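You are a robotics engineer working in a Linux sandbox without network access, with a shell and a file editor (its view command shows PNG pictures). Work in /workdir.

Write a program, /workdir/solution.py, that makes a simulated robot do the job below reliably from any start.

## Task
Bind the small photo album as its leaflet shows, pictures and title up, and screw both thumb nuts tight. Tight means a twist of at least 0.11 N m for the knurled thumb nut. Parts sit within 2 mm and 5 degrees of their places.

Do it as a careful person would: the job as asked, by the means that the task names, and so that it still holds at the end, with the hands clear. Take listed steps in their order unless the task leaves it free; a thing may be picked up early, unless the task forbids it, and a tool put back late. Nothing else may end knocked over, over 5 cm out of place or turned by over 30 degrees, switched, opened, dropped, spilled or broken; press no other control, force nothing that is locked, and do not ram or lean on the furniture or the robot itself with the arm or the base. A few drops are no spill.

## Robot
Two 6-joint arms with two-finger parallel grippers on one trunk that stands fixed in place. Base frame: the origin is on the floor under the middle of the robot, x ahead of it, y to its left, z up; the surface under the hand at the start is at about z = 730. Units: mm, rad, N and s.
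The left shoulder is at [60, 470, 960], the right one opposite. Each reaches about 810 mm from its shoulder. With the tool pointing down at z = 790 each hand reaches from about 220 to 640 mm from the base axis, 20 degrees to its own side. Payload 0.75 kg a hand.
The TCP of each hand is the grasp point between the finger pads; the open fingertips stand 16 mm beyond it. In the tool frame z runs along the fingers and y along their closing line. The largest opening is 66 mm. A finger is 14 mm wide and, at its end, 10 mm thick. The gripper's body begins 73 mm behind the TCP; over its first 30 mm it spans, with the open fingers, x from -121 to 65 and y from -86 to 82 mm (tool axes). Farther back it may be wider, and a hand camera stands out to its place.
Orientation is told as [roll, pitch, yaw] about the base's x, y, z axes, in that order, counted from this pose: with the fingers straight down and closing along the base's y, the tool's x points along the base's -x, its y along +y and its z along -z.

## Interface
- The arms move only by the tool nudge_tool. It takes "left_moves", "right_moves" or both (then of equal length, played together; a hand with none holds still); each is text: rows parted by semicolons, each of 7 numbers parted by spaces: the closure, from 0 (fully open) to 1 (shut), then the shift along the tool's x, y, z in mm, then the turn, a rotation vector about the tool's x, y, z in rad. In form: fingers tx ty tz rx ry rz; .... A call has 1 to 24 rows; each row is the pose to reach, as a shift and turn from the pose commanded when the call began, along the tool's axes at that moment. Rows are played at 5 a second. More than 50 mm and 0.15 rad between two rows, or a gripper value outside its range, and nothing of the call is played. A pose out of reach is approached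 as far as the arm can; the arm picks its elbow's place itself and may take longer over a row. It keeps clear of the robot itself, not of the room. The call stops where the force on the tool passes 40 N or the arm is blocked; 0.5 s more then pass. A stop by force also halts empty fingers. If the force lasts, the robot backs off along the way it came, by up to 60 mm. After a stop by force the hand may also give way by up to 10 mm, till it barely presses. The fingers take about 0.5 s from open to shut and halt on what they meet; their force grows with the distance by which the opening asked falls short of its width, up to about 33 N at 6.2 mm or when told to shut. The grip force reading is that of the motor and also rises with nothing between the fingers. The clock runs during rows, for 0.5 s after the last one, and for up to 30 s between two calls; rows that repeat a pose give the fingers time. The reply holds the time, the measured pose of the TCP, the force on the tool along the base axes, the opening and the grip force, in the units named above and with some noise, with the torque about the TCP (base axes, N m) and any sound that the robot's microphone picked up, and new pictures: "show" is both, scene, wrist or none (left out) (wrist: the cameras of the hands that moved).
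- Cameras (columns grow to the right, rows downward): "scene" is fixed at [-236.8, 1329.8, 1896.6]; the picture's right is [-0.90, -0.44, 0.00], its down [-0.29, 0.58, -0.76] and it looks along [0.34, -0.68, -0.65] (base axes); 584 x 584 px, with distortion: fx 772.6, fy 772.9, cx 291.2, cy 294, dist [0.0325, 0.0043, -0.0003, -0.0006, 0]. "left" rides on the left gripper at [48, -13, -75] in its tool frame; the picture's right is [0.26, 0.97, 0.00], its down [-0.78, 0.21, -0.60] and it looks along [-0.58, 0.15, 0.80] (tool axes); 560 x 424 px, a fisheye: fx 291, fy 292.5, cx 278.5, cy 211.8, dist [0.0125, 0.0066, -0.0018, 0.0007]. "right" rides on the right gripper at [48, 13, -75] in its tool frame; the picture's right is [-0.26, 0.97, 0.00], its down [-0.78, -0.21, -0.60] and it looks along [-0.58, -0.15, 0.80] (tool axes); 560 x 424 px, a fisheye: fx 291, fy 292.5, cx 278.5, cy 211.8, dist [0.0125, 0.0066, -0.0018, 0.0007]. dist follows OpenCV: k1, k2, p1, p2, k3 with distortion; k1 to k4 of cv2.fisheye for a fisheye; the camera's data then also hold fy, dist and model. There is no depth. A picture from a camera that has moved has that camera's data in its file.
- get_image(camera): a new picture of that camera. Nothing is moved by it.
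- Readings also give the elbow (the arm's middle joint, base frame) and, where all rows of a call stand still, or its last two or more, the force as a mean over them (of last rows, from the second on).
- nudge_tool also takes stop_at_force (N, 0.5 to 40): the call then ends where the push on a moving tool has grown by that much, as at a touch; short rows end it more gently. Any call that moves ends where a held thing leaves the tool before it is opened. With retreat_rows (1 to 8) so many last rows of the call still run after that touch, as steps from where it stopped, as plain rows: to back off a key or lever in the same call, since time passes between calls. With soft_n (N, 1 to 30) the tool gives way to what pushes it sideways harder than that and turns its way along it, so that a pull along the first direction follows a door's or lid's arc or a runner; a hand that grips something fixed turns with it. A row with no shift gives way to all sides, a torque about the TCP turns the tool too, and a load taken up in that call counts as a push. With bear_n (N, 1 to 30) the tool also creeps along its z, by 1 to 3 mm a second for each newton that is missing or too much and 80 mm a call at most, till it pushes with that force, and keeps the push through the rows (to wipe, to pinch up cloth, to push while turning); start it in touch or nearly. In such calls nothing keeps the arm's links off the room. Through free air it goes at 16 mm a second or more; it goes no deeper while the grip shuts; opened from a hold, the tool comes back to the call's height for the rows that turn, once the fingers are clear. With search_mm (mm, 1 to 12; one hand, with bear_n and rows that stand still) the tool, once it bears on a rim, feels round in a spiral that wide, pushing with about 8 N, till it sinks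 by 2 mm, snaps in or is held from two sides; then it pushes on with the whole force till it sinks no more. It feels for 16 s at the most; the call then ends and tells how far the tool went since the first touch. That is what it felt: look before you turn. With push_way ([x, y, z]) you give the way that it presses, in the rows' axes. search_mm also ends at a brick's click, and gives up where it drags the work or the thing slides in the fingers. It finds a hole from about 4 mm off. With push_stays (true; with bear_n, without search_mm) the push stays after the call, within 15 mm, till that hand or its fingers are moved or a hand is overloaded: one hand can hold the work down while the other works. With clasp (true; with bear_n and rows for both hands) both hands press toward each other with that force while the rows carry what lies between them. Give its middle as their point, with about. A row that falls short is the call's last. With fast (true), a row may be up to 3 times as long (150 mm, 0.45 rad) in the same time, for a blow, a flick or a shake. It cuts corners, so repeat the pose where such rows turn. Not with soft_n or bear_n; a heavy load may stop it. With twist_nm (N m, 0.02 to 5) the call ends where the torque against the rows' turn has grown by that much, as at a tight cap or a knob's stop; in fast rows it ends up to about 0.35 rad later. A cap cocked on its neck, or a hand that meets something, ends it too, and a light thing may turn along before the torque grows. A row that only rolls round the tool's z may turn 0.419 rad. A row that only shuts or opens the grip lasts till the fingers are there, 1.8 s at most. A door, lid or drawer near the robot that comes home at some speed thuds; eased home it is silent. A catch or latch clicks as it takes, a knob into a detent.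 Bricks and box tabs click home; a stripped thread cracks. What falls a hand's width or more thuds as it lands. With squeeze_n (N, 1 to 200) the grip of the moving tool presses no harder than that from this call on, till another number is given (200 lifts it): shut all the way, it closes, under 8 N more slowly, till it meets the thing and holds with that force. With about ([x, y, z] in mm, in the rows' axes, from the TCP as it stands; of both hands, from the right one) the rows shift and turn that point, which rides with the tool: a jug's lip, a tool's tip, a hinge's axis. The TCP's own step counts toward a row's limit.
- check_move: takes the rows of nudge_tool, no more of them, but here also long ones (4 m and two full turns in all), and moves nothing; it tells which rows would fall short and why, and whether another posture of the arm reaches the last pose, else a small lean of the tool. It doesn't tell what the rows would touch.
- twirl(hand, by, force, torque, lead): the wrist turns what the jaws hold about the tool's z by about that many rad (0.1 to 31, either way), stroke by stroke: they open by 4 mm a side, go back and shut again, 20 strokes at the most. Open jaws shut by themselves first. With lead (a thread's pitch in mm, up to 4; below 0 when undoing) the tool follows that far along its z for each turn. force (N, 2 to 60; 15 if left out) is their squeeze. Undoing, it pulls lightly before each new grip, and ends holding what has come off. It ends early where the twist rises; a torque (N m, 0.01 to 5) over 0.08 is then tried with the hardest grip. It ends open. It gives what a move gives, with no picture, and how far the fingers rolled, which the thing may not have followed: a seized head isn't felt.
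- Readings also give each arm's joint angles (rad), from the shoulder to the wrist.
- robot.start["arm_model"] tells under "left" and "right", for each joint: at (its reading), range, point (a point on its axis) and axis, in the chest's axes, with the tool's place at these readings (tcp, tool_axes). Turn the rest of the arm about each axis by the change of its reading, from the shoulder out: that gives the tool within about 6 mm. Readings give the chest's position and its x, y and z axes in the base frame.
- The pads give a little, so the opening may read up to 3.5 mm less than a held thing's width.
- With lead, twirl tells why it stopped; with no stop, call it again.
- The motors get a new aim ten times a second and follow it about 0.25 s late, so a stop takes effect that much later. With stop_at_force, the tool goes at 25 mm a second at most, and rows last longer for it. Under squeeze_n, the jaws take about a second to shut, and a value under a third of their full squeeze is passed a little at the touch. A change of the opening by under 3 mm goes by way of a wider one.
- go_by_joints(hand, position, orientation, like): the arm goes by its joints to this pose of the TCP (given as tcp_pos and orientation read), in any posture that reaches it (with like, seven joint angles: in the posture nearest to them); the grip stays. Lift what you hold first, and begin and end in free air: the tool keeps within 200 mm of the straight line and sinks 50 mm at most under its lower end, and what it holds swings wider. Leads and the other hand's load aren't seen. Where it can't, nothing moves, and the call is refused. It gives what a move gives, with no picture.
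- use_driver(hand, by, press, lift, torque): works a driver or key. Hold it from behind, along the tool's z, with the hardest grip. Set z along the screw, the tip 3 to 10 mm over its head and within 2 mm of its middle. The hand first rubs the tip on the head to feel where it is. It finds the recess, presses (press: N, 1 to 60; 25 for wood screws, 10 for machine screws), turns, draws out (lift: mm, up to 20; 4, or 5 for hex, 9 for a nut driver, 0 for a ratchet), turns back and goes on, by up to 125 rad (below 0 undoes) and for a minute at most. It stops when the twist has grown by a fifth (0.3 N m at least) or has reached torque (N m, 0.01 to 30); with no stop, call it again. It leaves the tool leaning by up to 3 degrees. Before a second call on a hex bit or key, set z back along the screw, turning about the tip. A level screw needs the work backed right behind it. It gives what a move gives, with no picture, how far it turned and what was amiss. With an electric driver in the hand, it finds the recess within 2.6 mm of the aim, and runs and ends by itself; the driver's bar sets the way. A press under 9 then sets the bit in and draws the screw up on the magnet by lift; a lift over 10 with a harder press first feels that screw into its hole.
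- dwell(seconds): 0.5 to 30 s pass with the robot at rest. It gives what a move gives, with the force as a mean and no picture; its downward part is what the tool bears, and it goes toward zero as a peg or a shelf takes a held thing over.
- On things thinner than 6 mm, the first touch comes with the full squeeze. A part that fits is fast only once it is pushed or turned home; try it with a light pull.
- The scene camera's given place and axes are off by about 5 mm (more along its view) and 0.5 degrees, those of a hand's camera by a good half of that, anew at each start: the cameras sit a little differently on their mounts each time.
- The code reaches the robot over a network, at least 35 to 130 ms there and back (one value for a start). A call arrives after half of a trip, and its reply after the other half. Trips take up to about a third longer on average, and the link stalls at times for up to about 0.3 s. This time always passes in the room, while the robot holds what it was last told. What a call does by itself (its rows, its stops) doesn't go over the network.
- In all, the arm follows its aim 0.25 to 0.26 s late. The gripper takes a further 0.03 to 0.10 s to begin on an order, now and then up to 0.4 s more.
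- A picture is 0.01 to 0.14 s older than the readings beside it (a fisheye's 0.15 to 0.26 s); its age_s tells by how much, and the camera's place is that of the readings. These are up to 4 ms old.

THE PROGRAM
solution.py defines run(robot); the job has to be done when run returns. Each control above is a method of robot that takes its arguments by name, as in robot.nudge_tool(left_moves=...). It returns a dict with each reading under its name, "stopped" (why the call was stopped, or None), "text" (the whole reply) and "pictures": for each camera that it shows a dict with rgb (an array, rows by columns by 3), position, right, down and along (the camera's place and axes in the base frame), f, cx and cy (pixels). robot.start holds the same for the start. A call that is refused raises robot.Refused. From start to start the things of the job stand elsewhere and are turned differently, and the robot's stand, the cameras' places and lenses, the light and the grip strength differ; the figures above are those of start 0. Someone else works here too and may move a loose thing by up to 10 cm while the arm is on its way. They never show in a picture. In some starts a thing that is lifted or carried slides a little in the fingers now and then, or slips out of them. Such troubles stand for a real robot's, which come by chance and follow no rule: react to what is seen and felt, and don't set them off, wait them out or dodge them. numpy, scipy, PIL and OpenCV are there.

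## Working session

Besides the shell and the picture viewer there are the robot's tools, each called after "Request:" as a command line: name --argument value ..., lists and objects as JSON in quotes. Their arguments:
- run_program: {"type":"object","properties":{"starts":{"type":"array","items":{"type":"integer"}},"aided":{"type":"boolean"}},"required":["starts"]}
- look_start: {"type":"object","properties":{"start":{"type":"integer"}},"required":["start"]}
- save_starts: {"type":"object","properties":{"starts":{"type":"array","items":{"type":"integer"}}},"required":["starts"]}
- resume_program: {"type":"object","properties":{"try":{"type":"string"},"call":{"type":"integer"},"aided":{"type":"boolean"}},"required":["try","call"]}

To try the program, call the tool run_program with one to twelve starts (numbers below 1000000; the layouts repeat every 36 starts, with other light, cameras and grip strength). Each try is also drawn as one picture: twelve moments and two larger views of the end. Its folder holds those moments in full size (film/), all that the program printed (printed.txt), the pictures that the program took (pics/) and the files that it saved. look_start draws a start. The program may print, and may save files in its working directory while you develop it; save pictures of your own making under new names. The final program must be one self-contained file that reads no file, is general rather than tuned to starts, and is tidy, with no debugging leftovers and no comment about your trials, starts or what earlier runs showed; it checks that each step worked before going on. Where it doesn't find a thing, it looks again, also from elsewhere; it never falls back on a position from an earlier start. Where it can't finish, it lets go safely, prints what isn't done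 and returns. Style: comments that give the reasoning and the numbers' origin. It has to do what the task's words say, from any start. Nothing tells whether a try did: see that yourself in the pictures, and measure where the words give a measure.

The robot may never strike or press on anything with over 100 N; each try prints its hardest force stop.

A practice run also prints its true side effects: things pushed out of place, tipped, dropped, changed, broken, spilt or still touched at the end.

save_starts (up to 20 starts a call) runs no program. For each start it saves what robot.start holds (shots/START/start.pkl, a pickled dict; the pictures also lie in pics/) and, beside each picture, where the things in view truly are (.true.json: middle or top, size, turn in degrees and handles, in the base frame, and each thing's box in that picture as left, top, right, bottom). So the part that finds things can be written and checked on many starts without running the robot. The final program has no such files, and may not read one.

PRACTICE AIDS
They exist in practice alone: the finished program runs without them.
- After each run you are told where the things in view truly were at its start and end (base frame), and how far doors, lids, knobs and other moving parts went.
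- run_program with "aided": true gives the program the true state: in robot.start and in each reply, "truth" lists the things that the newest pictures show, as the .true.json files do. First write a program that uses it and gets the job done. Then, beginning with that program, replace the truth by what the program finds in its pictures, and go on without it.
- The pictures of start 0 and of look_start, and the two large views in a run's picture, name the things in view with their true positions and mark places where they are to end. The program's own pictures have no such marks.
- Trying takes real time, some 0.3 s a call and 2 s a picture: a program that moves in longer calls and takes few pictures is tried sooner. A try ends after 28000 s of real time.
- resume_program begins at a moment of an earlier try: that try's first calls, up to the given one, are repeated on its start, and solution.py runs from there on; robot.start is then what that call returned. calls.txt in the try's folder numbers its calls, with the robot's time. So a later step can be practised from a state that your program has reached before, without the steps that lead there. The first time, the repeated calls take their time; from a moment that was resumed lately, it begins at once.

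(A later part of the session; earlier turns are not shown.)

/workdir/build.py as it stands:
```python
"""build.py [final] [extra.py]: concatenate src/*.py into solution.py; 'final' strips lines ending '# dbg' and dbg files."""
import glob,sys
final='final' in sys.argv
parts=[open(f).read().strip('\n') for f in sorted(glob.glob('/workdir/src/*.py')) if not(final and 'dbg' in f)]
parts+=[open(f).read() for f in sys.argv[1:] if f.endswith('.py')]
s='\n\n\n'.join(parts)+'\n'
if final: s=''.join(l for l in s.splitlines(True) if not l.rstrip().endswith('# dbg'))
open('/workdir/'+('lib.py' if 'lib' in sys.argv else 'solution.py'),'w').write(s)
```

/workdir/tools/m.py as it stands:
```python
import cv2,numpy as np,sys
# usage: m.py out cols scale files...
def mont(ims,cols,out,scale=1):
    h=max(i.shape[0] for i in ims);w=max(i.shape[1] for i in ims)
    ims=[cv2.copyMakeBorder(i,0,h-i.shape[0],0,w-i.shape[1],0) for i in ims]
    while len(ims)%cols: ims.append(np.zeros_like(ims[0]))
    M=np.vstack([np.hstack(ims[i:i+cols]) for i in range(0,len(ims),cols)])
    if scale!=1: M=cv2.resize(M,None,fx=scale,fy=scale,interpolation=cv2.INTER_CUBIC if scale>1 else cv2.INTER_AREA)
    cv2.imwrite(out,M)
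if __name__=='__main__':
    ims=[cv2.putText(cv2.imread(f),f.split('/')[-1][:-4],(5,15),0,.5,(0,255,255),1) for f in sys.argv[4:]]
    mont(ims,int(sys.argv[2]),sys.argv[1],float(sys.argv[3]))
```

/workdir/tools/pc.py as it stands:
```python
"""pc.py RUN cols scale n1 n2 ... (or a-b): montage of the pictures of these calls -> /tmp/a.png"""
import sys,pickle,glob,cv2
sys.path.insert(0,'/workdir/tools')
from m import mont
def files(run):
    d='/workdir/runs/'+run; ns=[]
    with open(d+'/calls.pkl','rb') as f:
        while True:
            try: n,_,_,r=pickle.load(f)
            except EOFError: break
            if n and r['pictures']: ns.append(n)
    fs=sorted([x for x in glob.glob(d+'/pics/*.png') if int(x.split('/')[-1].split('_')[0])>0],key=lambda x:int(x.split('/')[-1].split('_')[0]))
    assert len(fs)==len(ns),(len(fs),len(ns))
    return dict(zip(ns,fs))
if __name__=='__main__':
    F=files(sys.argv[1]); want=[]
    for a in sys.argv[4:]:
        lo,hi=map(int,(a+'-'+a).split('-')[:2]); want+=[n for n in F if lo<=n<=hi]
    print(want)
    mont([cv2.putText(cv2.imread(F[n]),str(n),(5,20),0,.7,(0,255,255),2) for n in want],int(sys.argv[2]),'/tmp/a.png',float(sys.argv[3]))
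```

```bash
cd /workdir; cat src/e_fitting.py src/y_dbg.py exp/off.py
```

```text
# ------------------------------------------------------------------ fitting a shape to pictures

class Edges:
    """The places in one picture where a shape's edges may be, near where a pose puts them."""

    def __init__(self, view, shape, place, covariance):
        self.view = view
        points, outward, along, usable = shape.edges_from(carry(inverse(place), view.pose[:3, 3]))
        to_camera = inverse(view.pose) @ place
        pixels, beside, beyond = (view.lens(carry(to_camera, points + way))
                                  for way in (0, 0.1 * along, 0.1 * outward))
        normals = (beside - pixels)[:, ::-1] * (1, -1)
        normals *= (np.sign(((beyond - pixels) * normals).sum(1))
                    / (np.linalg.norm(normals, axis=1) + 1e-9))[:, None]
        usable &= sample(view.clear, pixels[None])[0] > 0
        self.index = np.flatnonzero(usable)
        self.points, self.normals = points[usable], normals[usable]
        self.reach = 2.0
        self.found, self.strength = np.zeros((2, len(self.points), 3))
        # How far each edge moves across its line with a step of the pose.
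        steps = np.vstack([np.zeros(3), np.eye(3) * 0.01])[:, None]
        across = (view.lens(carry(to_camera, self.points + steps)) * self.normals).sum(2)
        shifts = (across[1:] - across[0]).T / 0.01
        self.slopes = np.hstack([shifts, np.cross(self.points, shifts)])
        if usable.any():
            sigma = np.sqrt(((self.slopes @ covariance) * self.slopes).sum(1))
            self.search(shape, pixels[usable], shape.looks[usable], np.minimum(2 + 2.2 * sigma, 30))

    def search(self, shape, pixels, looks, reaches):
        """Keeps the three best edges on the line across each point."""
        self.reach = np.percentile(reaches, 80)
        offsets = np.arange(-np.ceil(reaches.max()) - 3, np.ceil(reaches.max()) + 3.1, 0.5)
        lines = pixels[:, None] + offsets[:, None] * self.normals[:, None]
        aside = 1.2 * self.normals[:, None, ::-1] * (1, -1)
        rgb, own = (sum(sample(image, lines + k * aside) for k in (-1, 0, 1)) / 3
                    for image in (self.view.rgb, self.view.colour(shape.colour)))
        rgb /= self.view.level

        def at(values, shift):
            return values[:, 6 + shift:len(offsets) - 6 + shift]

        red, green, blue = cv2.split(rgb)
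        white, light = np.minimum(np.minimum(red, green), blue), (red + green + blue) / 3
        signal = np.choose(looks.astype(int)[:, None], [
            np.sqrt(sum((at(tone, 1) - at(tone, -1)) ** 2 for tone in (red, green, blue))),
            2 * (at(white, 1) - at(white, -1)),
            2 * at(light, 0) - at(light, 3) - at(light, -3),
            (at(own, -2) - at(own, 2)) / 3])
        inside = np.maximum(at(own, -3), at(own, -5))
        ends = inside * (1 - np.minimum(at(own, 4), at(own, 6)))
        gate = np.choose(looks.astype(int)[:, None], [
            ends,
            np.clip((at(white, 3) - 0.9) / 0.3, 0, 1) * np.clip(3 * inside, 0.3, 1),
            np.minimum(at(own, 6), at(own, -6)) / 2 + 0.5,
            ends])
        clear = sample(self.view.clear, lines) > 0
        score = np.clip(signal / 0.12, 0, 1) * gate * at(clear, 2) * at(clear, -2)
        score *= np.abs(at(offsets[None], 0)) <= reaches[:, None]
        score = score[:, 1:-1] * ((signal[:, 1:-1] >= signal[:, :-2])
                                  & (signal[:, 1:-1] > signal[:, 2:]))
        best = np.argsort(-score, axis=1)[:, :3]
        self.strength = np.take_along_axis(score, best, 1)
        self.found = offsets[6] + 0.5 * peak_places(signal, best + 1)

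    def match(self, step, scale):
        """After a step of the pose: for each point, the likeliest edge's distance and weight."""
        misses = self.found - (self.slopes @ step)[:, None]
        weights = self.strength / (1 + (misses / scale) ** 2) ** 2
        rows, best = np.arange(len(misses)), weights.argmax(1)
        return misses[rows, best], weights[rows, best]


class Fit:
    """The pose that best lays a shape's edges on those of some pictures, given a first guess.

    `support` counts the edge points that were found and `share` is their part of those in view.
    Steps and covariances are along the part's own axes.
    """

    def __init__(self, shape, views, guess, covariance):
        self.shape, self.views, self.pose = shape, views, guess
        prior, doubt = np.linalg.inv(covariance), covariance
        for done in (1, 2, 3):
            self.edges = [Edges(view, shape, self.pose, doubt) for view in views]
            gone, step = step_between(guess, self.pose), np.zeros(6)
            # Far edges count at first; then the scale narrows to a pixel.
            for scale in np.geomspace(max(e.reach for e in self.edges) * 0.8, 1.2, 7):
                self.information, pull = np.zeros((6, 6)), np.zeros(6)
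                for edges in self.edges:
                    misses, weights = edges.match(step, scale)
                    weighted = edges.slopes.T * weights / max(scale / 2, 1) ** 2
                    self.information += weighted @ edges.slopes
                    pull += weighted @ misses
                self.covariance = np.linalg.inv(self.information + prior)
                step = step + self.covariance @ (pull - prior @ (gone + step))
            self.pose = stepped(self.pose, step)
            self.weights = [edges.match(step, 1.8)[1] for edges in self.edges]
            self.support = sum(weights.sum() for weights in self.weights)
            self.share = self.support / max(1, sum(map(len, self.weights)))
            if self.share < 0.15:
                break
            doubt = 2 * self.covariance + covariance * 0.1 ** done

    def share_of(self, chosen):
        """The share that was found of some of the shape's points, and how many were in view."""
        weights = np.concatenate([w[chosen[e.index]] for w, e in zip(self.weights, self.edges)])
        return weights.sum() / max(1, len(weights)), len(weights)


class Plan:
    """A picture redrawn as seen from straight above, on a level plane, 2 mm to a cell."""

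    CELL = 2.0

    def __init__(self, view, height):
        eye = view.pose[:3, 3]
        reach = 1.6 * (eye[2] - height)     # to about 60 degrees off the plumb line
        span = np.arange(-reach, reach, self.CELL)
        self.view, self.spots = view, grid(span + eye[0], span + eye[1], height)
        self.pixels = np.float32(view.pixels(self.spots))
        self.seen = np.float32(sample(view.clear, self.pixels) > 0)
        self.bare = self.colour("bare")

    def colour(self, name):
        return sample(self.view.colour(name), self.pixels) * self.seen

    def bars(self, colour, width, most):
        """Poses of the likeliest bars of this colour and width and of the leaves' length.

        Bare table counts against a bar; what is hidden or covered by other parts counts neither
        way, and the same colour beside or beyond it counts against it.
        """
        own = self.colour(colour)
        layers = np.dstack([own - self.bare, own])
        steps = (5.0, 2.0 if width < 30 else 3.0)
        size = (round(LENGTH / steps[0]) | 1, round(width / steps[1]) - 1 | 1)
        peaks = []
        marked = cv2.blur(own, (5, 5)) > 0.7
        for turned, place_of in turned_maps(layers, marked, self.spots, steps, (26, 8), 5):
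            fill, near, far = (box_sum(turned[..., k], (size[0] + 2 * a, size[1] + 2 * b))
                               for k, a, b in ((0, 0, 0), (1, 1, 1), (1, 3, 4)))
            score = (fill - 1.2 * (far - near)) * steps[0] * steps[1] / (LENGTH * width)
            tops = (score > 0.22) & (score >= cv2.dilate(score, np.ones((5, 15))))
            peaks += [(score[y, x], place_of(x, y)) for y, x in np.argwhere(tops)]
        chosen = []
        for _, bar in sorted(peaks, key=lambda peak: -peak[0]):
            if len(chosen) < most and not any(overlap(bar, other, width) > 0.6 for other in chosen):
                chosen.append(bar)
        return chosen

    def dots(self, colour):
        """Poses of the spots of this colour that are about as large as a thumb nut."""
        own = self.colour(colour)
        score = cv2.GaussianBlur(own, (0, 0), 2) - cv2.blur(own, (19, 19))
        tops = (score > 0.5) & (score >= cv2.dilate(score, np.ones((11, 11))))
        return [pose(spot) for spot in self.spots[tops][:6]]


def box_sum(image, size):
    return cv2.boxFilter(image, -1, size, normalize=False, borderType=cv2.BORDER_CONSTANT)


def turned_maps(image, marked, spots, steps, margin, degrees):
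    """The marked part of a map, redrawn at each yaw with cells of the given two sizes in mm.

    With each drawing comes a function that tells the pose of one of its cells.
    """
    marks = np.argwhere(marked)[:, ::-1]
    if len(marks) < 40:
        return
    cell = spots[0, 1, 0] - spots[0, 0, 0]
    image = cv2.blur(image, (2, 2), anchor=(0, 0))
    for yaw in np.radians(np.arange(0, 180, degrees)):
        axes = turn((0, 0, yaw))[:2, :2] * steps / cell
        cells = marks @ np.linalg.inv(axes).T
        low, high = cells.min(0) - margin, cells.max(0) + margin
        warp = np.column_stack([axes, axes @ low])

        def place_of(x, y, warp=warp, yaw=yaw):
            return flat_pose(*(spots[0, 0] + np.r_[warp @ (x, y, 1) + 0.5, 0] * cell), yaw)

        yield cv2.warpAffine(image, warp, tuple(np.int32(high - low).tolist()),
                             flags=cv2.INTER_LINEAR | cv2.WARP_INVERSE_MAP), place_of


def overlap(place, other, width):
    """The share of a bar's middle line that runs within another bar, seen from above."""
    line = carry(place, np.linspace(-LENGTH / 2, LENGTH / 2, 18)[:, None] * (1, 0, 0))
    line = (line - other[:3, 3]) @ turn((0, 0, yaw_of(other)))
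    return np.mean((abs(line[:, 0]) < LENGTH / 2 + 30) & (abs(line[:, 1]) < 0.6 * width))


HALF_TURN = pose(rotation=(0, 0, np.pi))


def first_doubt(view, place):
    """How far a part may be from a guess made on a level plane: mostly along the line of sight."""
    sight = carry(inverse(place), view.pose[:3, 3])
    sight = np.r_[sight / sight[2], 0, 0, 0]
    return spread(4, 2, 1, 0.12, 0.1, 0.03) + np.outer(sight, sight) * 9 ** 2


def find_in_view(shape, plan):
    """The fits of a kind of part that one picture bears out, the best first."""
    if shape is NUT:
        marks = [raised(dot, NUT_HEIGHT - NUT_HEAD) for dot in plan.dots(shape.colour)]
    elif shape.is_page:
        # The photos break up a page's colour, so it is found by the plain strip with the holes.
        marks = [bar @ flip @ pose((0, -18.5, 0)) for bar in plan.bars(shape.colour, 21, 2)
                 for flip in (np.eye(4), HALF_TURN)]
    else:
        marks = plan.bars(shape.colour, shape.width, 6 if shape is SPACER_STRIP else 3)
        marks += [bar @ HALF_TURN for bar in marks if shape is not SPACER_STRIP]
    guesses = [raised(mark, -shape.thickness) for mark in marks]
    fits = [Fit(shape, [plan.view], guess, first_doubt(plan.view, guess)) for guess in guesses]
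    return sorted(filter(believable, fits), key=lambda fit: -fit.support)


def believable(fit):
    """Whether enough of a shape's edges were found, and those that tell it from look-alikes."""
    shape = fit.shape
    if fit.support < (8 if shape is NUT else 25) or fit.share < (0.25 if shape is SPACER_STRIP else 0.35):
        return False
    if shape.is_page or shape is FRONT_COVER:
        share, count = fit.share_of(shape.looks != OUTLINE)
        return share > 0.3 and count >= 10
    return True


def fit_nut(views, guess):
    """Tries a nut upright, on its side and on its head; upright wins unless it fits worse."""
    middle = carry(guess, (0, 0, NUT_HEAD))
    ways = [(0, 0), (0, np.pi)] + [(yaw, np.pi / 2) for yaw in np.arange(8) * np.pi / 4]
    fits = [Fit(NUT, views, flat_pose(*middle, yaw) @ pose(rotation=(0, tip, 0))
                @ pose((0, 0, -NUT_HEAD)), spread(4, 4, 4, 0.12, 0.12, 0.01)) for yaw, tip in ways]
    return max(fits, key=lambda fit: fit.support * (1.1 if fit is fits[0] else 1))
import pickle, time, sys, os, types, io
LOG = []
LIVE = [None]


def say(*a):
    if LIVE[0] is None or LIVE[0].__dict__.get('offline'):
        print(*a)
    else:
        with open('say.txt', 'a') as f:
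            print('[%d %.0fs]' % (LIVE[0].n, time.process_time()), *a, file=f)


CAP = 1250


def spy(arm, stroke):
    if 'truth' in arm.robot.start and stroke > 4:
        r = arm.play([arm.aim] * 2, show='wrist')
        say('      spy', [(t['centre'], t['yaw']) for t in r['truth'] if 'nut' in t['name'] and t['centre'][2] > 770])


def record(arm, what, data):
    if what == 'play':
        arm.last = data
    elif what == 'look':
        data.number = LIVE[0].n
    elif what == 'follow':
        LOG.append(dict(n=LIVE[0].n, h=arm.side, aim=arm.aim, q=arm.joints, **data))


class Tap:
    """Logs the replies (without pictures' pixels) so that a try can be replayed offline."""
    def __init__(self, robot, n=0):
        self.robot, self.n, self.start, self.Refused = robot, n, robot.start, robot.Refused
        LIVE[0] = self
        np.set_printoptions(precision=2, suppress=True, linewidth=200)
        self.keep('start', {}, robot.start)

    def keep(self, name, args, reply):
        slim = dict(reply, pictures={k: {a: b for a, b in p.items() if a != 'rgb'} for k, p in (reply.get('pictures') or {}).items()})
        with open('calls.pkl', 'ab') as f:
            pickle.dump((self.n, name, args, slim), f)

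    def __getattr__(self, name):
        def call(**args):
            reply = getattr(self.robot, name)(**args)
            self.n += 1
            self.keep(name, args, reply)
            sounds = [l for l in reply['text'].split('\n') if 'sound' in l or 'heard' in l]
            if reply.get('stopped') or sounds:
                say('   !', name, str(reply.get('stopped'))[:150], sounds)
            return reply
        return call


def named():
    return {k: v for k, v in [(s.name, s) for s in globals().values() if isinstance(s, Shape)] + [(s.name, s) for s in PAGES]
            + [(k, v) for k, v in globals().items() if isinstance(v, type) and v.__module__ == Shape.__module__]}


def freeze(obj, path):
    names = {id(v): k for k, v in named().items()}

    class P(pickle.Pickler):
        def persistent_id(self, o):
            if o is LIVE[0]:
                return 'robot'
            if isinstance(o, np.ndarray) and o.shape[:2] == (424, 560):
                return 'picture'
            return names.get(id(o))
    with open(path, 'wb') as f:
        P(f).dump(obj)


def thaw(path):
    names = dict(named(), robot=LIVE[0], picture=None)

    class U(pickle.Unpickler):
        def persistent_load(self, k):
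            return names[k]
    with open(path, 'rb') as f:
        return U(f).load()


def show(p):
    return np.r_[p[:3, 3], np.degrees(np.arctan2(p[2, 1], p[2, 2])), np.degrees(-np.arcsin(p[2, 0])), np.degrees(yaw_of(p))].round(1)


def sb(a, b):
    s = step_between(a, b)
    return np.r_[s[:3], np.degrees(s[3:])].round(1)


def tell(scene, arms=None):
    if arms and not LIVE[0].__dict__.get('offline'):
        pickle.dump(([(a.kinematics.errors, a.cast) for a in arms], scene.jig), open('cal.pkl', 'wb'))
    say('  scene:', '; '.join('%s %s n%d' % (p.shape.name[:3], show(p.pose).round().astype(int).tolist(), p.support) for p in scene.parts),
        '| rests', [show(r)[[0, 1, 5]].round().astype(int).tolist() for r, _ in scene.rests])


def describe(p):
    if p is None:
        return 'None'
    g = inverse(p.part.pose) @ p.tool
    return '%s %s %s cost %.1f at %s n%d off %.0f tilt %.0f ask %.0f %s' % (
        type(p).__name__, p.part.shape.name, p.arm.side, p.cost, show(p.part.pose), p.part.support, carry(g, (0, 0, 16))[0] * -np.sign(g[1, 1]),
        np.degrees(tilt_of(p.tool)), np.degrees(g[2, 1]), 'lift %.1f %s' % (p.lift, 'direct' * p.direct) if isinstance(p, Grasp) else p.way)




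TOPPLE = {3: PAGES[0], 20: FRONT_COVER}


def topple(job):
    import re
    m = re.search(r'start(\d+)', os.getcwd())
    say('cwd', os.getcwd())
    shape = TOPPLE.get(m and int(m.group(1)))
    if not shape:
        return

    def plan():
        shape.is_blank = True
        p = Grasp(job.scene, job.arms, job.scene.of(shape)[0], [], [])
        shape.is_blank = False
        say('TOPPLE', describe(p))
        return p
    for _ in range(2):
        p = plan()
        job.use(p.arm)
        views = []
        for st in p.stations(job.scene):
            job.arm.travel(st)
            views.append(job.arm.look())
        job.scene.update(views)
        p = plan()
        job.use(p.arm)
        job.arm.travel(p.stations(job.scene)[1])
        job.take(p)
        if job.turn_over():
            return
        job.lay_down()
"""Offline views of a recorded run: R=Run('022_start6'); R.view(call); R.scene (after survey); R.arms"""
import sys,pickle,os,glob; sys.path.insert(0,'/workdir')
import lib
from lib import *
np.set_printoptions(precision=1,suppress=True,linewidth=200)
def load(d):
    out=[]
    with open(d+'/calls.pkl','rb') as f:
        while True:
            try: out.append(pickle.load(f))
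            except EOFError: break
    return out
class Run:
    def __init__(s,name,fresh=False):
        s.d=d='/workdir/runs/'+name; s.C=load(d); s.start=s.C[0][3]; s.n=0; s.offline=True; s.Refused=RuntimeError
        files=sorted(glob.glob(d+'/pics/*.png'),key=lambda f:int(os.path.basename(f).split('_')[0])); files=[f for f in files if int(os.path.basename(f).split('_')[0])>0]
        s.file=dict(zip([c[0] for c in s.C[1:] if c[3]['pictures']],files))
        lib.LIVE[0]=s
        if os.path.exists(d+'/cal.pkl') and not fresh:
            s.arms=[Arm(s,h) for h in('left','right')]
            cal,jig=pickle.load(open(d+'/cal.pkl','rb'))
            for a,(e,c) in zip(s.arms,cal): a.kinematics.errors,a.cast=e,c
            s.scene=Scene(jig)
        else:
            s.hands=Hands(s); s.arms=s.hands.arms; s.scene=s.hands.survey()
            pickle.dump(([(a.kinematics.errors,a.cast) for a in s.arms],s.scene.jig),open(d+'/cal.pkl','wb'))
    def reply(s,n):
        r=s.C[n][3]
        return dict(r,pictures={k:dict(p,rgb=cv2.imread(s.file[n])[...,::-1].copy()) for k,p in r['pictures'].items()})
    def nudge_tool(s,**a):
        if a.get('show'):
            s.n=min(n for n in s.file if n>s.last); s.last=s.n
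        else: s.n=min(s.n+1,min(n for n in s.file if n>s.last)-1)
        return s.reply(s.n) if a.get('show') else s.C[s.n][3]
    last=0
    go_by_joints=nudge_tool
    def arm_at(s,n):
        a=s.C[n][2]; arm=s.arms[(a.get('hand') or ('left' if 'left_moves' in a else 'right'))=='right']; arm.read(s.C[n][3]); return arm
    def view(s,n):
        arm=s.arm_at(n); v=View(arm.kinematics,s.reply(n)['pictures'][arm.side],arm.joints,arm.opening); v.balance(arm.cast); v.number=n; return v
    def views(s,a,b): return [s.view(n) for n in s.file if a<=n<=b]
```

```bash
cd /workdir; cat src/a_geometry.py src/b_kinematics.py; cat tools/lg.sh; cat exp/hard.py
```

```text
"""Bind the small photo album: stack its leaves on the two posts and tighten both thumb nuts.

The arms' readings are some millimetres and degrees off, and a hole clears a post by about half a
millimetre. So the program first learns the arms' errors from the hand cameras' pictures of the
parts, then measures every part on the table, in the hand and on the stack by fitting its known
edges to a picture. Units are mm, rad and N; a pose is a 4 x 4 matrix in the base frame.
"""
import contextlib
import functools
import itertools

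import cv2
import numpy as np
from scipy.spatial.transform import Rotation


# ------------------------------------------------------------------------------------ geometry

def turn(vector):
    """The rotation matrix of a rotation vector."""
    return cv2.Rodrigues(np.array(vector, float))[0]


def turn_of(matrix):
    """The rotation vector of a rotation matrix."""
    return Rotation.from_matrix(matrix).as_rotvec()


def unit(vector):
    return vector / np.linalg.norm(vector, axis=-1, keepdims=True)


def pose(shift=(0, 0, 0), rotation=(0, 0, 0)):
    """A pose from a shift and a rotation, which is a vector or a matrix."""
    result = np.eye(4)
    result[:3, :3] = turn(rotation) if np.ndim(rotation) == 1 else rotation
    result[:3, 3] = shift
    return result


def inverse(place):
    return pose(-place[:3, 3] @ place[:3, :3], place[:3, :3].T)


def carry(place, points):
    """Points given in a pose's own axes, in the axes that the pose is given in."""
    return np.asarray(points, float) @ place[:3, :3].T + place[:3, 3]


def step_between(start, end):
    """Shift and turn (six numbers) from one pose to another, along the axes of the first."""
    relative = inverse(start) @ end
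    return np.r_[relative[:3, 3], turn_of(relative[:3, :3])]


def stepped(place, step):
    return place @ pose(step[:3], step[3:])


def raised(place, height):
    return pose((0, 0, height)) @ place


def flat_pose(x, y, z, yaw):
    return pose((x, y, z), (0, 0, yaw))


def yaw_of(place):
    return np.arctan2(place[1, 0], place[0, 0])


def lean_of(place):
    """The angle between a pose's z axis and the vertical, whichever way it points."""
    return np.arccos(min(1.0, abs(place[2, 2])))


def spread(*sigmas):
    """A covariance from standard deviations."""
    return np.diag(np.square(np.array(sigmas, float)))


def grid(xs, ys, z=0.0):
    """All points (x, y, z) of a level grid, as an array of rows (y) by columns (x) by 3."""
    x, y = np.meshgrid(xs, ys)
    return np.dstack([x, y, np.full(x.shape, float(z))])
# ---------------------------------------------------------------------------------- kinematics

JOINTS = [0, 1, 3, 4, 5, 6]                 # the third of the seven readings is no real joint
FINGERS_DOWN = np.diag([-1.0, 1.0, -1.0])   # the tool's axes at roll = pitch = yaw = 0
WRIST_TO_TCP = 200.0
NEAREST, FARTHEST, STRETCHED = 200.0, 588.0, 606.0      # the wrist's distance from the shoulder

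# The hand cameras' nominal places on the tool, from the robot's description.
CAMERA_MOUNT = {"left": pose((48, -13, -75), (-0.5435, -0.4184, 1.265)),
                "right": pose((48, 13, -75), (-0.4489, -0.5823, 1.760))}

# An arm's errors: six joint offsets (rad), the bend of the four loaded joints under the arm's
# weight (rad at a lever of 300 mm), and the camera's shift and turn on its mount. The spreads
# follow the description: joints off by degrees, the camera by some 3 mm and 0.3 degrees.
ERROR_USUAL = np.r_[np.zeros(6), -0.0015, 0.01, -0.007, -0.005, np.zeros(6)]
ERROR_SIGMA = np.r_[0.02, 0.02, 0.02, 0.04, 0.03, 0.04, [0.004] * 4, 3, 3, 4, [0.003] * 3]


class Kinematics:
    """Turns joint readings into poses and back, as read or with the arm's errors taken out."""

    def __init__(self, start, side):
        model = start["arm_model"][side]
        chest = np.round(start["chest position"])
        self.side = side
        self.at = np.array(model["at"])[JOINTS]
        self.limits = np.array(model["range"])[JOINTS]
        self.points = np.array(model["point"])[JOINTS] + chest
        axes = np.array(model["axis"])[JOINTS]
        self.axes = axes / np.linalg.norm(axes, axis=1, keepdims=True)
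        self.tool = pose(model["tcp"] + chest, turn_of(np.transpose(model["tool_axes"])))
        self.shoulder = self.points[1]
        self.unscrews = np.sign(self.axes[5, 2])    # the last joint's way; the arms are mirrored
        self.errors = ERROR_USUAL.copy()

    def chain(self, joints):
        """The tool's pose as the robot would read it, and each joint's axis and point."""
        place, axes, points = np.eye(4), np.empty((6, 3)), np.empty((6, 3))
        for i in range(6):
            axes[i], points[i] = place[:3, :3] @ self.axes[i], carry(place, self.points[i])
            rotation = turn(self.axes[i] * (joints[i] - self.at[i]))
            place = place @ pose(self.points[i] - rotation @ self.points[i], rotation)
        return place @ self.tool, axes, points

    def read_pose(self, joints):
        return self.chain(joints)[0]

    def jacobian(self, joints):
        """How the tool shifts and turns along the base's axes with each joint."""
        tool, axes, points = self.chain(joints)
        return tool, np.hstack([np.cross(axes, tool[:3, 3] - points), axes]).T

    def joints_for_reading(self, place, seed):
        """The joints nearest to the seed that read as this pose; None if it is out of reach."""
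        joints = np.array(seed, float)
        for _ in range(30):
            tool, jacobian = self.jacobian(joints)
            miss = np.r_[place[:3, 3] - tool[:3, 3], turn_of(place[:3, :3] @ tool[:3, :3].T)]
            step = np.linalg.lstsq(jacobian, miss, rcond=None)[0]
            joints += step * min(1.0, 0.4 / max(abs(step).max(), 1e-9))
            if abs(step).max() < 1e-5:
                return joints
        return None

    def stretch(self, tools):
        """A cost for each pose of the tool; it grows, at last without end, as the elbow or the
        wrist comes straight. There the arm moves coarsely and misjudges forces."""
        wrist = tools[..., :3, 3] - WRIST_TO_TCP * tools[..., :3, 2] - self.shoulder
        distance, level = np.linalg.norm(wrist, axis=-1), unit(wrist[..., :2])
        slope = np.arcsin(wrist[..., 2] / distance) - np.arccos(np.minimum(distance / STRETCHED, 1))
        bend = np.arccos(np.cos(slope) * (level * tools[..., :2, 2]).sum(-1)
                         + np.sin(slope) * tools[..., 2, 2])
        costs = np.maximum(0, distance - 540) / 100 + (np.maximum(0, 0.9 - bend) / 0.25) ** 2
        return np.where((NEAREST + 15 < distance) & (distance < FARTHEST - 4), costs, np.inf)

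    def joints_for(self, place):
        """The readings at which the tool truly stands at a pose; None if the arm can't take it."""
        def bearing(tool):
            wrist = carry(tool, (0, 0, -WRIST_TO_TCP)) - self.shoulder
            return np.arctan2(wrist[1], wrist[0]), np.linalg.norm(wrist)

        azimuth, distance = bearing(place)
        if not NEAREST < distance < FARTHEST:
            return None
        swing = azimuth - bearing(self.tool)[0]
        joints = np.array([self.at[0] + swing * self.axes[0, 2], 0.4, 1.2, 0, 1.5, self.at[5]])
        joints[5] += (yaw_of(place) - yaw_of(self.tool) - swing) * self.unscrews
        joints = self.joints_for_reading(place, joints)
        if joints is None:
            return None
        joints -= self.slack(joints, self.errors)
        joints[5] = (joints[5] + np.pi) % (2 * np.pi) - np.pi
        room = np.minimum(joints - self.limits[:, 0], self.limits[:, 1] - joints).min()
        return joints if room > 0.08 and joints[4] > 0.35 else None     # a straight wrist locks

    def loads(self, joints):
        """The arm's weight on the four joints that bear it, as levers in units of 300 mm."""
        tool, axes, points = self.chain(joints)

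        def lever(joint, weight_at):
            arm = weight_at - points[joint]
            return (arm[0] * axes[joint, 1] - arm[1] * axes[joint, 0]) / 300

        hand, wrist = tool[:3, 3], points[4]
        return np.array([1.2 * lever(1, points[2]) + (lever(1, wrist) + lever(1, hand)) / 2,
                         (lever(2, wrist) + lever(2, hand)) / 2, lever(3, hand), lever(4, hand)])

    def slack(self, joints, errors):
        """By how much each joint truly stands beyond its reading."""
        return errors[:6] + np.r_[0, errors[6:10] * self.loads(joints), 0]

    def true_pose(self, joints, errors=None):
        errors = self.errors if errors is None else errors
        return self.read_pose(joints + self.slack(joints, errors))

    def mount(self, errors=None):
        """The camera's pose in the tool's axes."""
        errors = self.errors if errors is None else errors
        nominal = CAMERA_MOUNT[self.side]
        return pose(nominal[:3, 3] + errors[10:13], nominal[:3, :3] @ turn(errors[13:]))

    def camera_pose(self, joints, errors=None):
        return self.true_pose(joints, errors) @ self.mount(errors)
#!/bin/bash
# lg.sh RUNDIR from to [pattern to drop]
awk -v a=$2 -v b=$3 '{n=substr($1,2)+0} n>=a && n<=b' /workdir/runs/$1/say.txt | grep -v "${4:-hold\|scene:\|anew\|trim\|closed}" | sed 's/^\[\([0-9]*\) [0-9]*s\]/\1/; s/  */ /g; s/array(//g; s/np.float64(//g; s/\[ /[/g; s/ \]/]/g; s/; the commanded pose.*//; s/(the readings.*//' | cut -c1-${W:-170}
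from lay import truth
import numpy as np
for k in range(36):
    T=truth(k);j=[t for t in T if 'back c' in t['name']][0]
    out=[]
    for t in T:
        if not any(w in t['name'] for w in('page','spacer','front cover','nut')) or 'rest' in t['name']: continue
        c=t['centre'];d=min(np.hypot(c[0]-60,c[1]-470),np.hypot(c[0]-60,c[1]+470))
        tl=min(t['tilt'],180-t['tilt'])
        if c[0]<270 and 'nut' not in t['name'] or d>570 or tl>12:
            out.append('%s(%d,%d,%d y%d t%d d%d)'%(t['name'].replace('album ','').replace('knurled thumb ','')[:3],*c,t['yaw'],t['tilt'],d))
    print(k,'jig',np.round(j['centre'][:2]).astype(int),' '.join(out))
```

```bash
cd /workdir; for r in runs/026_* runs/027_*; do echo -n "$r: "; grep -c "left the tool\|leaves the tool" $r/say.txt | tr '\n' ' '; grep -c "  closed" $r/say.txt | tr '\n' ' '; tail -1 $r/say.txt | cut -c1-12; done; grep -H "SETBACK" runs/026_*/say.txt runs/027_*/say.txt | cut -c1-170 | sed 's/runs.//; s/.say.txt//' | grep -v "start18"
```

```text
runs/026_start0: 0 14 [749 83s]   
runs/026_start1: 0 13 [773 79s]   
runs/026_start12: 0 14 [794 76s]   
runs/026_start13: 0 12 [709 79s]   
runs/026_start14: 0 16 [869 90s]   
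runs/026_start15: 2 1 [249 95s]   
runs/026_start4: 0 15 [813 86s]   
runs/026_start5: 0 14 [859 95s]   
runs/026_start6: 0 16 [786 79s]   
runs/026_start7: 0 14 [800 94s]   
runs/026_start8: 0 9 [555 114s]  
runs/026_start9: 4 14 [967 140s]  
runs/027_start10: 0 16 [620 89s]   
runs/027_start16: 0 13 [556 79s]   
runs/027_start17: 2 9 [460 116s]  
runs/027_start18: 0 16 [503 111s] S
runs/027_start19: 2 26 [1275 187s] 
runs/027_start2: 2 9 [358 66s]   
runs/027_start20: 6 21 [1046 208s] 
runs/027_start21: 0 18 [807 138s]  
runs/027_start23: 0 3 [163 37s]   
runs/027_start25: 0 3 [155 48s]   
runs/027_start3: 2 13 [572 75s]   
runs/027_start8: 0 9 [594 121s]  
026_start12:[186 43s] SETBACK the left hand was stopped in row 1 (left hand): the force on the tool passed its limit at 40 N (the readings are from after the
026_start14:[315 54s] SETBACK the left hand was stopped in row 1 (left hand): the force on the tool passed its limit at 40 N (the readings are from after the
026_start15:[72 35s] SETBACK the left hand was stopped in row 16 (left hand): the held thing left the tool; the commanded pose is now the measured one
026_start4:[389 66s] SETBACK the left hand was stopped in row 1 (left hand): the force on the tool passed its limit at 40 N (the readings are from after the 
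026_start7:[271 62s] SETBACK the left hand can't reach [496. 272. 770.]
026_start9:[132 53s] SETBACK the left hand was stopped in row 1 (left hand): the force on the tool passed its limit at 40 N (the readings are from after the 
026_start9:[211 59s] SETBACK the right hand was stopped in row 5 (right hand): the held thing left the tool; the commanded pose is now the measured one
026_start9:[582 119s] SETBACK the left hand was stopped in row 6 (left hand): the force on the tool passed its limit at 40 N (the readings are from after the
026_start9:[586 120s] SETBACK the left hand was stopped in row 24 (left hand): the held thing left the tool; the commanded pose is now the measured one
027_start10:[73 31s] SETBACK the fingers missed the blue page
027_start17:[151 49s] SETBACK the fingers missed the spacer
027_start17:[229 65s] SETBACK the spacer has slipped
027_start17:[294 79s] SETBACK the left hand was stopped in row 24 (left hand): the held thing left the tool; the commanded pose is now the measured one
027_start19:[153 39s] SETBACK the right hand was stopped in row 5 (right hand): the held thing left the tool; the commanded pose is now the measured one
027_start19:[292 55s] SETBACK the spacer comes up with the yellow page
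027_start19:[360 63s] SETBACK the spacer comes up with the yellow page
027_start19:[473 89s] SETBACK the spacer comes up with the yellow page
027_start19:[610 104s] SETBACK the spacer comes up with the yellow page
027_start19:[792 123s] SETBACK the yellow page doesn't go onto the posts
027_start19:[839 128s] SETBACK the yellow page comes up with the spacer
027_start19:[872 133s] SETBACK the spacer comes up with the yellow page
027_start19:[1001 147s] SETBACK the spacer comes up with the yellow page
027_start19:[1242 182s] SETBACK the spacer comes up with the yellow page
027_start2:[230 49s] SETBACK the left hand was stopped in row 6 (left hand): the held thing left the tool; the commanded pose is now the measured one
027_start20:[113 37s] SETBACK the left hand was stopped in row 7 (left hand): the held thing left the tool; the commanded pose is now the measured one
027_start20:[139 42s] SETBACK the left hand was stopped in row 10 (left hand): the held thing left the tool; the commanded pose is now the measured one
027_start20:[398 78s] SETBACK the spacer comes up with the yellow page
027_start20:[516 103s] SETBACK the spacer comes up with the yellow page
027_start20:[604 120s] SETBACK the spacer comes up with the yellow page
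027_start20:[719 141s] SETBACK the spacer comes up with the yellow page
027_start20:[834 164s] SETBACK the spacer comes up with the yellow page
027_start20:[926 183s] SETBACK the left hand was stopped in row 7 (left hand): the held thing left the tool; the commanded pose is now the measured one
027_start20:[956 188s] SETBACK the spacer comes up with the yellow page
027_start3:[76 31s] SETBACK the left hand was stopped in row 5 (left hand): the held thing left the tool; the commanded pose is now the measured one
027_start3:[463 61s] SETBACK the spacer doesn't go onto the posts
```

```bash
cd /workdir; for s in "027_start2 205 262" "027_start17 135 155" "027_start17 205 300" "027_start19 130 156" "027_start20 90 142" "027_start10 55 75" "026_start9 190 213" "026_start15 55 75"; do echo "== $s"; W=190 tools/lg.sh $s 'scene:\|trim\|PLAN\|SETBACK'; done
```

```text
== 027_start2 205 262
206 hold [-0. -0. -0.1 -0. 0.2 0.] n50 0.72 14.3
206 in [1.4 0.7 -11.6 0.2 0.4 -0.2] [-11.16 -11.99] lift 5.2
214 PLACED spacer ([0.7, 0.3, -0.8, -0.6, 0.5, -0.]), 186, 0.81))
214 DONE spacer
220 anew Grasp yellow page left cost 0.2 at [400.7 297.7 738.5 1.1 -6.5 -159.3] n294 off 25 tilt 7 ask 0 lift 0.0 direct
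225 down [-0.7 -0.7 0.2 -0.6 -0.1 -0.4]
227 closed 56.9 [-0.6 -0.7 -0. -0.6 -0.1 -0.3]
229 hold [-0.5 0.1 1. -1.5 0.3 0.3] n121 0.71 56.9
230 ! nudge_tool stopped in row 6 (left hand): the held thing left the tool
246 anew Grasp yellow page left cost 0.1 at [417.9 300.9 737.3 1. -5.9 -165.8] n301 off 25 tilt 6 ask 0 lift 0.0 direct
251 down [-1.1 -1.8 1. 0. -0.4 -0.2]
253 closed 57.0 [-1.2 -2. 0.6 0.1 -0.4 -0.2]
255 hold [0.3 0.4 1.2 0.1 0.4 0.9] n125 0.73 57.0
259 hold [-0.1 -0.1 0.2 -0.2 0.3 0.1] n119 0.69 57.0
262 hold [0.2 0.1 -0.3 0.2 -0.2 -0.1] n122 0.71 57.0
262 over [-0.3 0.2 3.2 0.2 0.1 -0.3]
== 027_start17 135 155
144 anew Grasp spacer left cost 5.2 at [236.4 352.7 741.6 -0.1 9.1 149.2] n149 off 15 tilt -21 ask -0 lift 0.0 
149 down [2.3 -0.3 -7.6 0.5 -0.4 -0.2]
151 closed 0.0 [1.7 -0.5 -8.5 0.5 -0.6 -0.2]
== 027_start17 205 300
218 anew Grasp spacer left cost 4.4 at [335.3 461. 742.8 14.9 6.5 115.1] n160 off 35 tilt 24 ask -15 lift 1.1 
225 down [-0.6 0. -0.5 -0.1 -0.3 -1.1]
227 closed 2.1 [-0.6 0.1 -0.7 -0.1 -0.1 -1.1]
232 lay down [461.5 -61.5 746. 0. -0. 15.]
256 anew Grasp spacer left cost 6.9 at [252. 342. 742.3 0.7 7.1 169.7] n69 off 75 tilt 18 ask -1 lift 2.1 
264 unseen
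267 anew Grasp spacer left cost 6.3 at [245.7 355.7 741.8 10. 7.4 156.7] n152 off -15 tilt -23 ask 10 lift 4.0 
275 anew Grasp spacer left cost 6.2 at [250.1 342. 742.8 0.7 9.4 169.4] n77 off 25 tilt 21 ask -1 lift 4.3 
283 anew Grasp spacer left cost 4.4 at [245.8 342.4 745.3 2.7 12.3 169.5] n88 off 25 tilt 23 ask -3 lift 0.0 
287 down [-0.8 -1.1 0.9 0.2 -0.2 0.1]
289 closed 13.9 [-0.3 -1.2 0.8 0.1 0.1 0.2]
292 hold [-4.8 1. 2. 0. -0.9 -0.5] n25 0.34 13.9
292 hold [-6.5 0.5 3.2 0. 0.9 0.3] n26 0.39 13.9
292 rider? spacer up 11 0.24 down 43 0.77
292 rider? spacer up 19 0.21 down 93 0.82
292 lay down [449.5 162.5 746. 0. -0. 15.]
294 ! nudge_tool stopped in row 24 (left hand): the held thing left the tool
== 027_start19 130 156
134 PLACED spacer ([-0.8, -0.9, -0.6, 0.8, 0.1, 0.2]), 153, 0.76))
134 DONE spacer
144 anew Grasp orange page right cost 2.7 at [327.5 -237.2 736.5 14.3 0.2 165.9] n291 off 25 tilt -0 ask -3 lift 5.7 direct
150 down [0.4 -0.8 -0.9 0.4 -0. 0.3]
152 closed 54.2 [0.3 -1. -1.4 0.5 -0.3 0.3]
153 ! nudge_tool stopped in row 5 (right hand): the held thing left the tool
== 027_start20 90 142
104 anew Grasp blue page left cost 0.7 at [303.9 223.7 744.2 0.9 9.8 -87.2] n293 off 45 tilt -15 ask -0 lift 0.0 direct
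110 down [0.1 0. 0. -0.6 0.1 0.9]
112 closed 57.0 [-0.3 0.2 0. -0.7 0. 0.8]
113 ! nudge_tool stopped in row 7 (left hand): the held thing left the tool
129 anew Grasp blue page left cost 2.2 at [304.6 223.8 743.9 0.3 9.7 -88.] n293 off 75 tilt -15 ask -0 lift 0.0 direct
133 down [-0.7 -0.1 -0.7 -0.1 -0.3 -0.2]
135 closed 57.0 [-0.8 0. -0.8 -0.2 -0.4 -0.2]
137 hold [1.2 0.2 0.4 0.6 -0.2 0.1] n126 0.80 57.0
139 ! nudge_tool stopped in row 10 (left hand): the held thing left the tool
== 027_start10 55 75
55 calibrated 56 misfit [1.95 3.5 8.65] [333.8 -3.4 744. 0. -0. -90.1]
55 cwd /workdir/runs/027_start10
63 anew Grasp blue page left cost 2.9 at [442.4 384.6 737.6 -16.2 0.4 -88.8] n291 off 25 tilt 5 ask 3 lift 5.8 direct
71 down [-0.2 1.7 -0.4 0. -0. -0.1]
73 closed 0.1 [0.3 1.4 -0.6 0.2 -0. -0.1]
== 026_start9 190 213
194 down [1.1 -1.8 -3.8 0.5 0.6 0.1]
195 closed 56.9 [0.9 -1.9 -3.5 0.5 0.6 -0.2]
197 hold [-0.2 0.1 -0.1 0.7 0.1 0.] n112 0.70 56.9
201 hold [-0. -0. -0. 0.2 0.1 -0.] n116 0.72 56.9
204 hold [0.1 -0. 0.1 -0. -0.1 -0.] n115 0.72 56.9
210 over [-1.3 -0. 1.2 0.1 0.6 0.1]
211 ! nudge_tool stopped in row 5 (right hand): the held thing left the tool
== 026_start15 55 75
62 anew Grasp blue page left cost 2.6 at [308.2 342.7 749.4 -0.5 -0.2 73.6] n311 off 45 tilt 5 ask -0 lift 0.0 direct
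67 down [-0.5 0.1 -1.6 0. 0.2 -0.8]
68 closed 56.7 [-0.1 -1.2 -1.2 0.4 0.3 -1.2]
70 hold [-1.1 -0.4 6. 5.3 -5.6 -0.6] n146 0.81 56.7
70 rider? spacer up 0 0.00 down 5 0.05
70 lay down [540.2 186.9 746. 0. -0. -24.]
72 ! nudge_tool stopped in row 16 (left hand): the held thing left the tool
```

```bash
cd /workdir; grep -H -B1 -A4 "unseen" runs/026_*/say.txt runs/027_*/say.txt | grep -v "scene:\|trim\|hold\|start18" | sed 's/runs.//; s/.say.txt.//; s/  */ /g' | cut -c1-170 | head -70; W=260 tools/lg.sh 027_start18 50 190 'trim\|hold' | head -40
```

```text
026_start13[97 38s] PLAN Grasp spacer left cost 0.4 at [444.8 321.3 732.1 -1.2 -0.5 0.9] n383 off 25 tilt 5 ask -1 lift 0.2 direct
026_start13[104 39s] unseen
026_start13[107 41s] anew Grasp spacer left cost 1.1 at [375.6 222.1 748.7 -13.3 -0. 99.6] n80 off 25 tilt 5 ask 13 lift 0.0 direct
026_start13[107 42s] PLAN Grasp spacer left cost 0.3 at [375.6 222.1 748.7 -13.3 -0. 99.6] n80 off 25 tilt 5 ask 13 lift 0.0 direct
026_start13[116 44s] anew Grasp spacer left cost 0.5 at [375.3 220.8 747.6 -12.9 0.4 99.4] n155 off 25 tilt 5 ask 13 lift 0.7 direct
--
026_start13[321 56s] PLAN Grasp spacer left cost 0.5 at [271.5 227.7 746.8 -13. 0.3 97. ] n70 off 25 tilt 10 ask 13 lift 0.0 direct
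026_start13[327 57s] unseen
026_start13[330 58s] anew Pull spacer left cost 8.6 at [257.1 226. 731.3 -5. 0.7 99.3] n182 off -45 tilt 32 ask -1 [78.95 12.93 0. ]
026_start13[330 58s] PLAN Pull spacer left cost 8.6 at [257.1 226. 731.3 -5. 0.7 99.3] n182 off -45 tilt 32 ask -1 [78.95 12.93 0. ]
026_start13[338 60s] anew Pull spacer left cost 8.6 at [255.8 226.1 730.6 -12.9 0.3 99.5] n174 off -45 tilt 32 ask -0 [78.9 13.23 0. ]
026_start13[342 60s] hook [ 2.6 0.1 -3.3 -0.2 0.4 0. ]
--
026_start14[551 73s] PLAN Grasp thumb nut right cost 0.2 at [440.4 -95.2 730.9 -1.8 -0.5 0. ] n117 off -0 tilt 5 ask 1 lift 0.0 direct
026_start14[557 74s] unseen
026_start14[560 75s] anew Grasp thumb nut right cost 0.2 at [440.4 -95.2 730.9 -1.8 -0.5 0. ] n117 off -0 tilt 5 ask 1 lift 0.0 direct
026_start14[569 75s] down [-0.3 -0.8 -0.7 0.8 -0.1 -0.5]
026_start14[570 75s] closed 16.8 [-0.1 -0.4 0.2 0.8 -0.1 -0.5]
--
026_start5[470 73s] PLAN Grasp spacer left cost 0.2 at [501.2 215.8 746. 0. -0. 25.5] n157 off 15 tilt -5 ask 0 lift 0.0 direct
026_start5[478 74s] unseen
026_start5[481 75s] anew Grasp spacer left cost 0.3 at [513.4 209.6 743.6 -3.4 0.1 25.3] n197 off 25 tilt -0 ask 3 lift 0.0 direct
026_start5[481 75s] PLAN Grasp spacer left cost 0.0 at [513.4 209.6 743.6 -3.4 0.1 25.3] n197 off 25 tilt -0 ask 3 lift 0.0 direct
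026_start5[488 77s] anew Grasp spacer left cost 0.3 at [513.4 210. 743.3 -3.5 -0.1 25.2] n186 off 15 tilt 0 ask 3 lift 0.0 direct
--
027_start17[256 70s] PLAN Grasp spacer left cost 6.1 at [252. 342. 742.3 0.7 7.1 169.7] n69 off 75 tilt 18 ask -1 lift 2.1 
027_start17[264 72s] unseen
027_start17[267 73s] anew Grasp spacer left cost 6.3 at [245.7 355.7 741.8 10. 7.4 156.7] n152 off -15 tilt -23 ask 10 lift 4.0 
027_start17[267 74s] PLAN Grasp spacer left cost 5.5 at [245.7 355.7 741.8 10. 7.4 156.7] n152 off -15 tilt -23 ask 10 lift 4.0 
027_start17[275 75s] anew Grasp spacer left cost 6.2 at [250.1 342. 742.8 0.7 9.4 169.4] n77 off 25 tilt 21 ask -1 lift 4.3 
027_start17[275 76s] PLAN Grasp spacer left cost 5.4 at [250.1 342. 742.8 0.7 9.4 169.4] n77 off 25 tilt 21 ask -1 lift 4.3 
--
--
--
--
--
--
--
--
--
--
--
--
--
--
027_start19[164 42s] PLAN Grasp orange page right cost 2.9 at [ 325.2 -240.2 736.2 13.5 0.3 162.4] n260 off -5 tilt -5 ask 3 lift 5.5 direct
027_start19[171 44s] unseen
027_start19[174 45s] anew Grasp orange page right cost 1.4 at [ 414.5 -248.9 730.2 -1.2 0.2 157.9] n271 off 25 tilt 5 ask -0 lift 3.0 direct
027_start19[174 45s] PLAN Grasp orange page right cost 0.6 at [ 414.5 -248.9 730.2 -1.2 0.2 157.9] n271 off 25 tilt 5 ask -0 lift 3.0 direct
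027_start19[182 47s] anew Grasp orange page right cost 1.1 at [ 413.4 -248.9 729.1 -0.7 0.1 157.8] n272 off 25 tilt 5 ask -0 lift 4.0 direct
--
027_start19[326 59s] PLAN Grasp yellow page left cost 0.7 at [398.2 240.1 744.1 12.8 0.9 8.1] n101 off 35 tilt 4 ask 0 lift 3.1 direct
027_start19[333 60s] unseen
027_start19[336 61s] anew Grasp yellow page left cost 1.6 at [581. 211. 730.6 1. -0.6 -27. ] n167 off 15 tilt 6 ask -0 lift 2.8 direct
027_start19[336 62s] PLAN Grasp yellow page left cost 0.8 at [581. 211. 730.6 1. -0.6 -27. ] n167 off 15 tilt 6 ask -0 lift 2.8 direct
027_start19[343 63s] anew Grasp yellow page left cost 1.4 at [578.6 210.7 729.3 1.2 0.1 -26.7] n228 off 15 tilt 5 ask -0 lift 4.1 direct
--
027_start19[398 69s] PLAN Grasp yellow page left cost 0.6 at [578.4 208.9 730.6 -1.2 0.2 -27.1] n308 off 25 tilt 5 ask -0 lift 2.7 direct
027_start19[406 70s] unseen
027_start19[409 71s] anew None
027_start19[409 71s] search for yellow page
027_start19[452 87s] PLAN Grasp yellow page left cost 0.4 at [ 311.3 234.7 745.9 -4. 0.5 -158.2] n394 off 15 tilt 10 ask 0 lift 0.0 direct
--
027_start19[509 95s] PLAN Grasp yellow page left cost 0.4 at [ 311.7 235.8 746.1 -3.1 0.9 -158.3] n346 off 25 tilt 9 ask -0 lift 0.0 direct
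027_start19[518 97s] unseen
027_start19[521 98s] anew Grasp yellow page left cost 1.7 at [358.8 282.6 742.1 12. 4.3 172.2] n170 off 5 tilt -11 ask -0 lift 0.2 direct
027_start19[521 98s] PLAN Grasp yellow page left cost 0.9 at [358.8 282.6 742.1 12. 4.3 172.2] n170 off 5 tilt -11 ask -0 lift 0.2 direct
027_start19[529 100s] anew Grasp yellow page left cost 0.9 at [358.9 282.3 741.8 11.9 4.1 172.2] n279 off 5 tilt -11 ask -0 lift 0.6 direct
--
027_start19[645 110s] PLAN Grasp yellow page left cost 0.5 at [328.7 202.2 746.6 -2.4 0.2 103.4] n306 off 5 tilt 10 ask -0 lift 0.0 direct
54 calibrated 73 misfit [2.45 5.52 15.7] [336.6 -5.9 744.1 -0. 0.1 -90.9]
54 scene: blu [524, 91, 746, 0, 0, -1] n386; spa [288, 251, 747, 9, 0, 89] n289; spa [376, 250, 747, 0, 1, 89] n265; spa [262, 298, 732, -3, 0, 79] n263; spa [420, 248, 746, 1, 0, 89] n148; ora [519, -177, 744, 0, 0, -1] n503; yel [444, 237, 746, -9, -7, -132]
54 cwd /workdir/runs/027_start18
56 PLAN Grasp blue page left cost 0.4 at [523.8 90.8 746.1 -0.2 -0.1 -1.] n386 off 15 tilt 5 ask -0 lift 0.0 direct
62 anew Grasp blue page left cost 0.4 at [523.3 90.8 746.3 0.1 -0.1 -0.9] n279 off 15 tilt 5 ask -0 lift 0.0 direct
66 down [2.3 2.8 2.5 -0.6 0.4 -0.1]
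68 closed 56.6 [5.6 4.9 6.9 -0.8 0.7 -0.1]
70 lay down [528.4 142.5 747. 0. -0. -1.5]
80 PLAN Grasp blue page left cost 0.1 at [528.4 142.5 747. 0. -0. -1.5] n279 off 15 tilt 5 ask 0 lift 0.0 direct
87 anew Grasp blue page left cost 0.2 at [528.5 142.7 746.4 0.7 0.1 -1.3] n289 off 15 tilt 5 ask -0 lift 0.0 direct
93 down [-0.7 -0.1 -1.2 -0.2 -0.8 0.4]
95 closed 56.9 [-0.2 -0. -1.6 -0.2 -0.7 0.4]
104 over [-0.4 0.3 3.2 -0.1 0.1 -0.]
106 in [-0.7 0.2 -11.4 -0.3 0.4 -0.1] [-11.13 -11.92] lift 1.6
114 PLACED blue page ([0.3, 0. , -0.2, 0.8, 0.2, -0.]), 263, 0.79))
114 DONE blue page
114 PLAN Grasp spacer left cost 0.6 at [287.5 250.8 746.7 9.4 -0. 88.7] n289 off 15 tilt 10 ask -9 lift 0.0 direct
122 anew Grasp spacer left cost 0.7 at [289. 250.2 745.7 9.1 0.1 88.6] n161 off 15 tilt 10 ask -9 lift 0.0 direct
128 down [0.8 0.3 0.9 -0.3 0.3 -0.5]
130 closed 13.7 [1.3 -0.2 0.9 -0.2 0.4 -0.5]
146 over [0.3 -0.8 1.2 0.1 -0.1 -0.]
148 in [-0.8 -1.1 -10.6 0.1 0.1 -0.1] [-10.53 -10.68] lift 7.0
156 PLACED spacer ([0.3, 0.3, -0.3, 0.6, -0.4, -0.4]), 162, 0.8))
156 DONE spacer
159 PLAN Grasp thumb nut right cost 4.1 at [439.6 -179.1 756.5 -4. 89.9 -5.2] n56 off -4 tilt -30 ask 0 lift 1.1 
165 unseen
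168 anew Grasp thumb nut right cost 5.6 at [439.6 -179.1 756.5 -4. 89.9 -5.2] n56 off -1 tilt -30 ask 0 lift 1.7 
175 down [-0.7 -0.2 1.8 -0.4 -0.3 0.4]
177 closed 0.2 [-1.3 1. -0.4 -0.7 -0.4 0.3]
177 SETBACK the fingers missed the thumb nut
187 scene: ora [518, -177, 746, 0, 0, 0] n343; spa [377, 249, 748, 14, 1, 89] n265; spa [421, 248, 748, 13, 0, 89] n148; yel [445, 236, 746, -8, -8, -132] n374; gre [520, -88, 745, 1, 0, -1] n514; fro [522, 2, 747, -2, 0, -1] n263; thu [316, -142, 730, 1, 0, 0
187 PLAN Grasp thumb nut right cost 8.2 at [439.6 -179.1 756.5 -4. 89.9 -5.2] n56 off -2 tilt -30 ask 0 lift 2.9 
```

```bash
cd /workdir; W=330 tools/lg.sh 027_start8 425 470 'trim\|hold' | head -20; python build.py lib; python tools/pc.py 027_start8 2 1 432-446
```

```text
438 scene: spa [200, 322, 728, -5, 1, 78] n223; fro [492, 5, 746, 0, 0, -2] n494; thu [345, -140, 729, 1, -3, 0] n90; thu [232, -129, 729, 2, -3, 0] n113 | rests [[494, 6, 88], [291, 291, 174]]
438 PLAN Pull spacer left cost 8.3 at [199.5 321.9 728.3 -4.7 0.7 77.6] n223 off 58 tilt 30 ask -11 [78.14 -17.15 0.]
445 anew None
445 search for spacer
[433, 435, 438, 443, 445]
```

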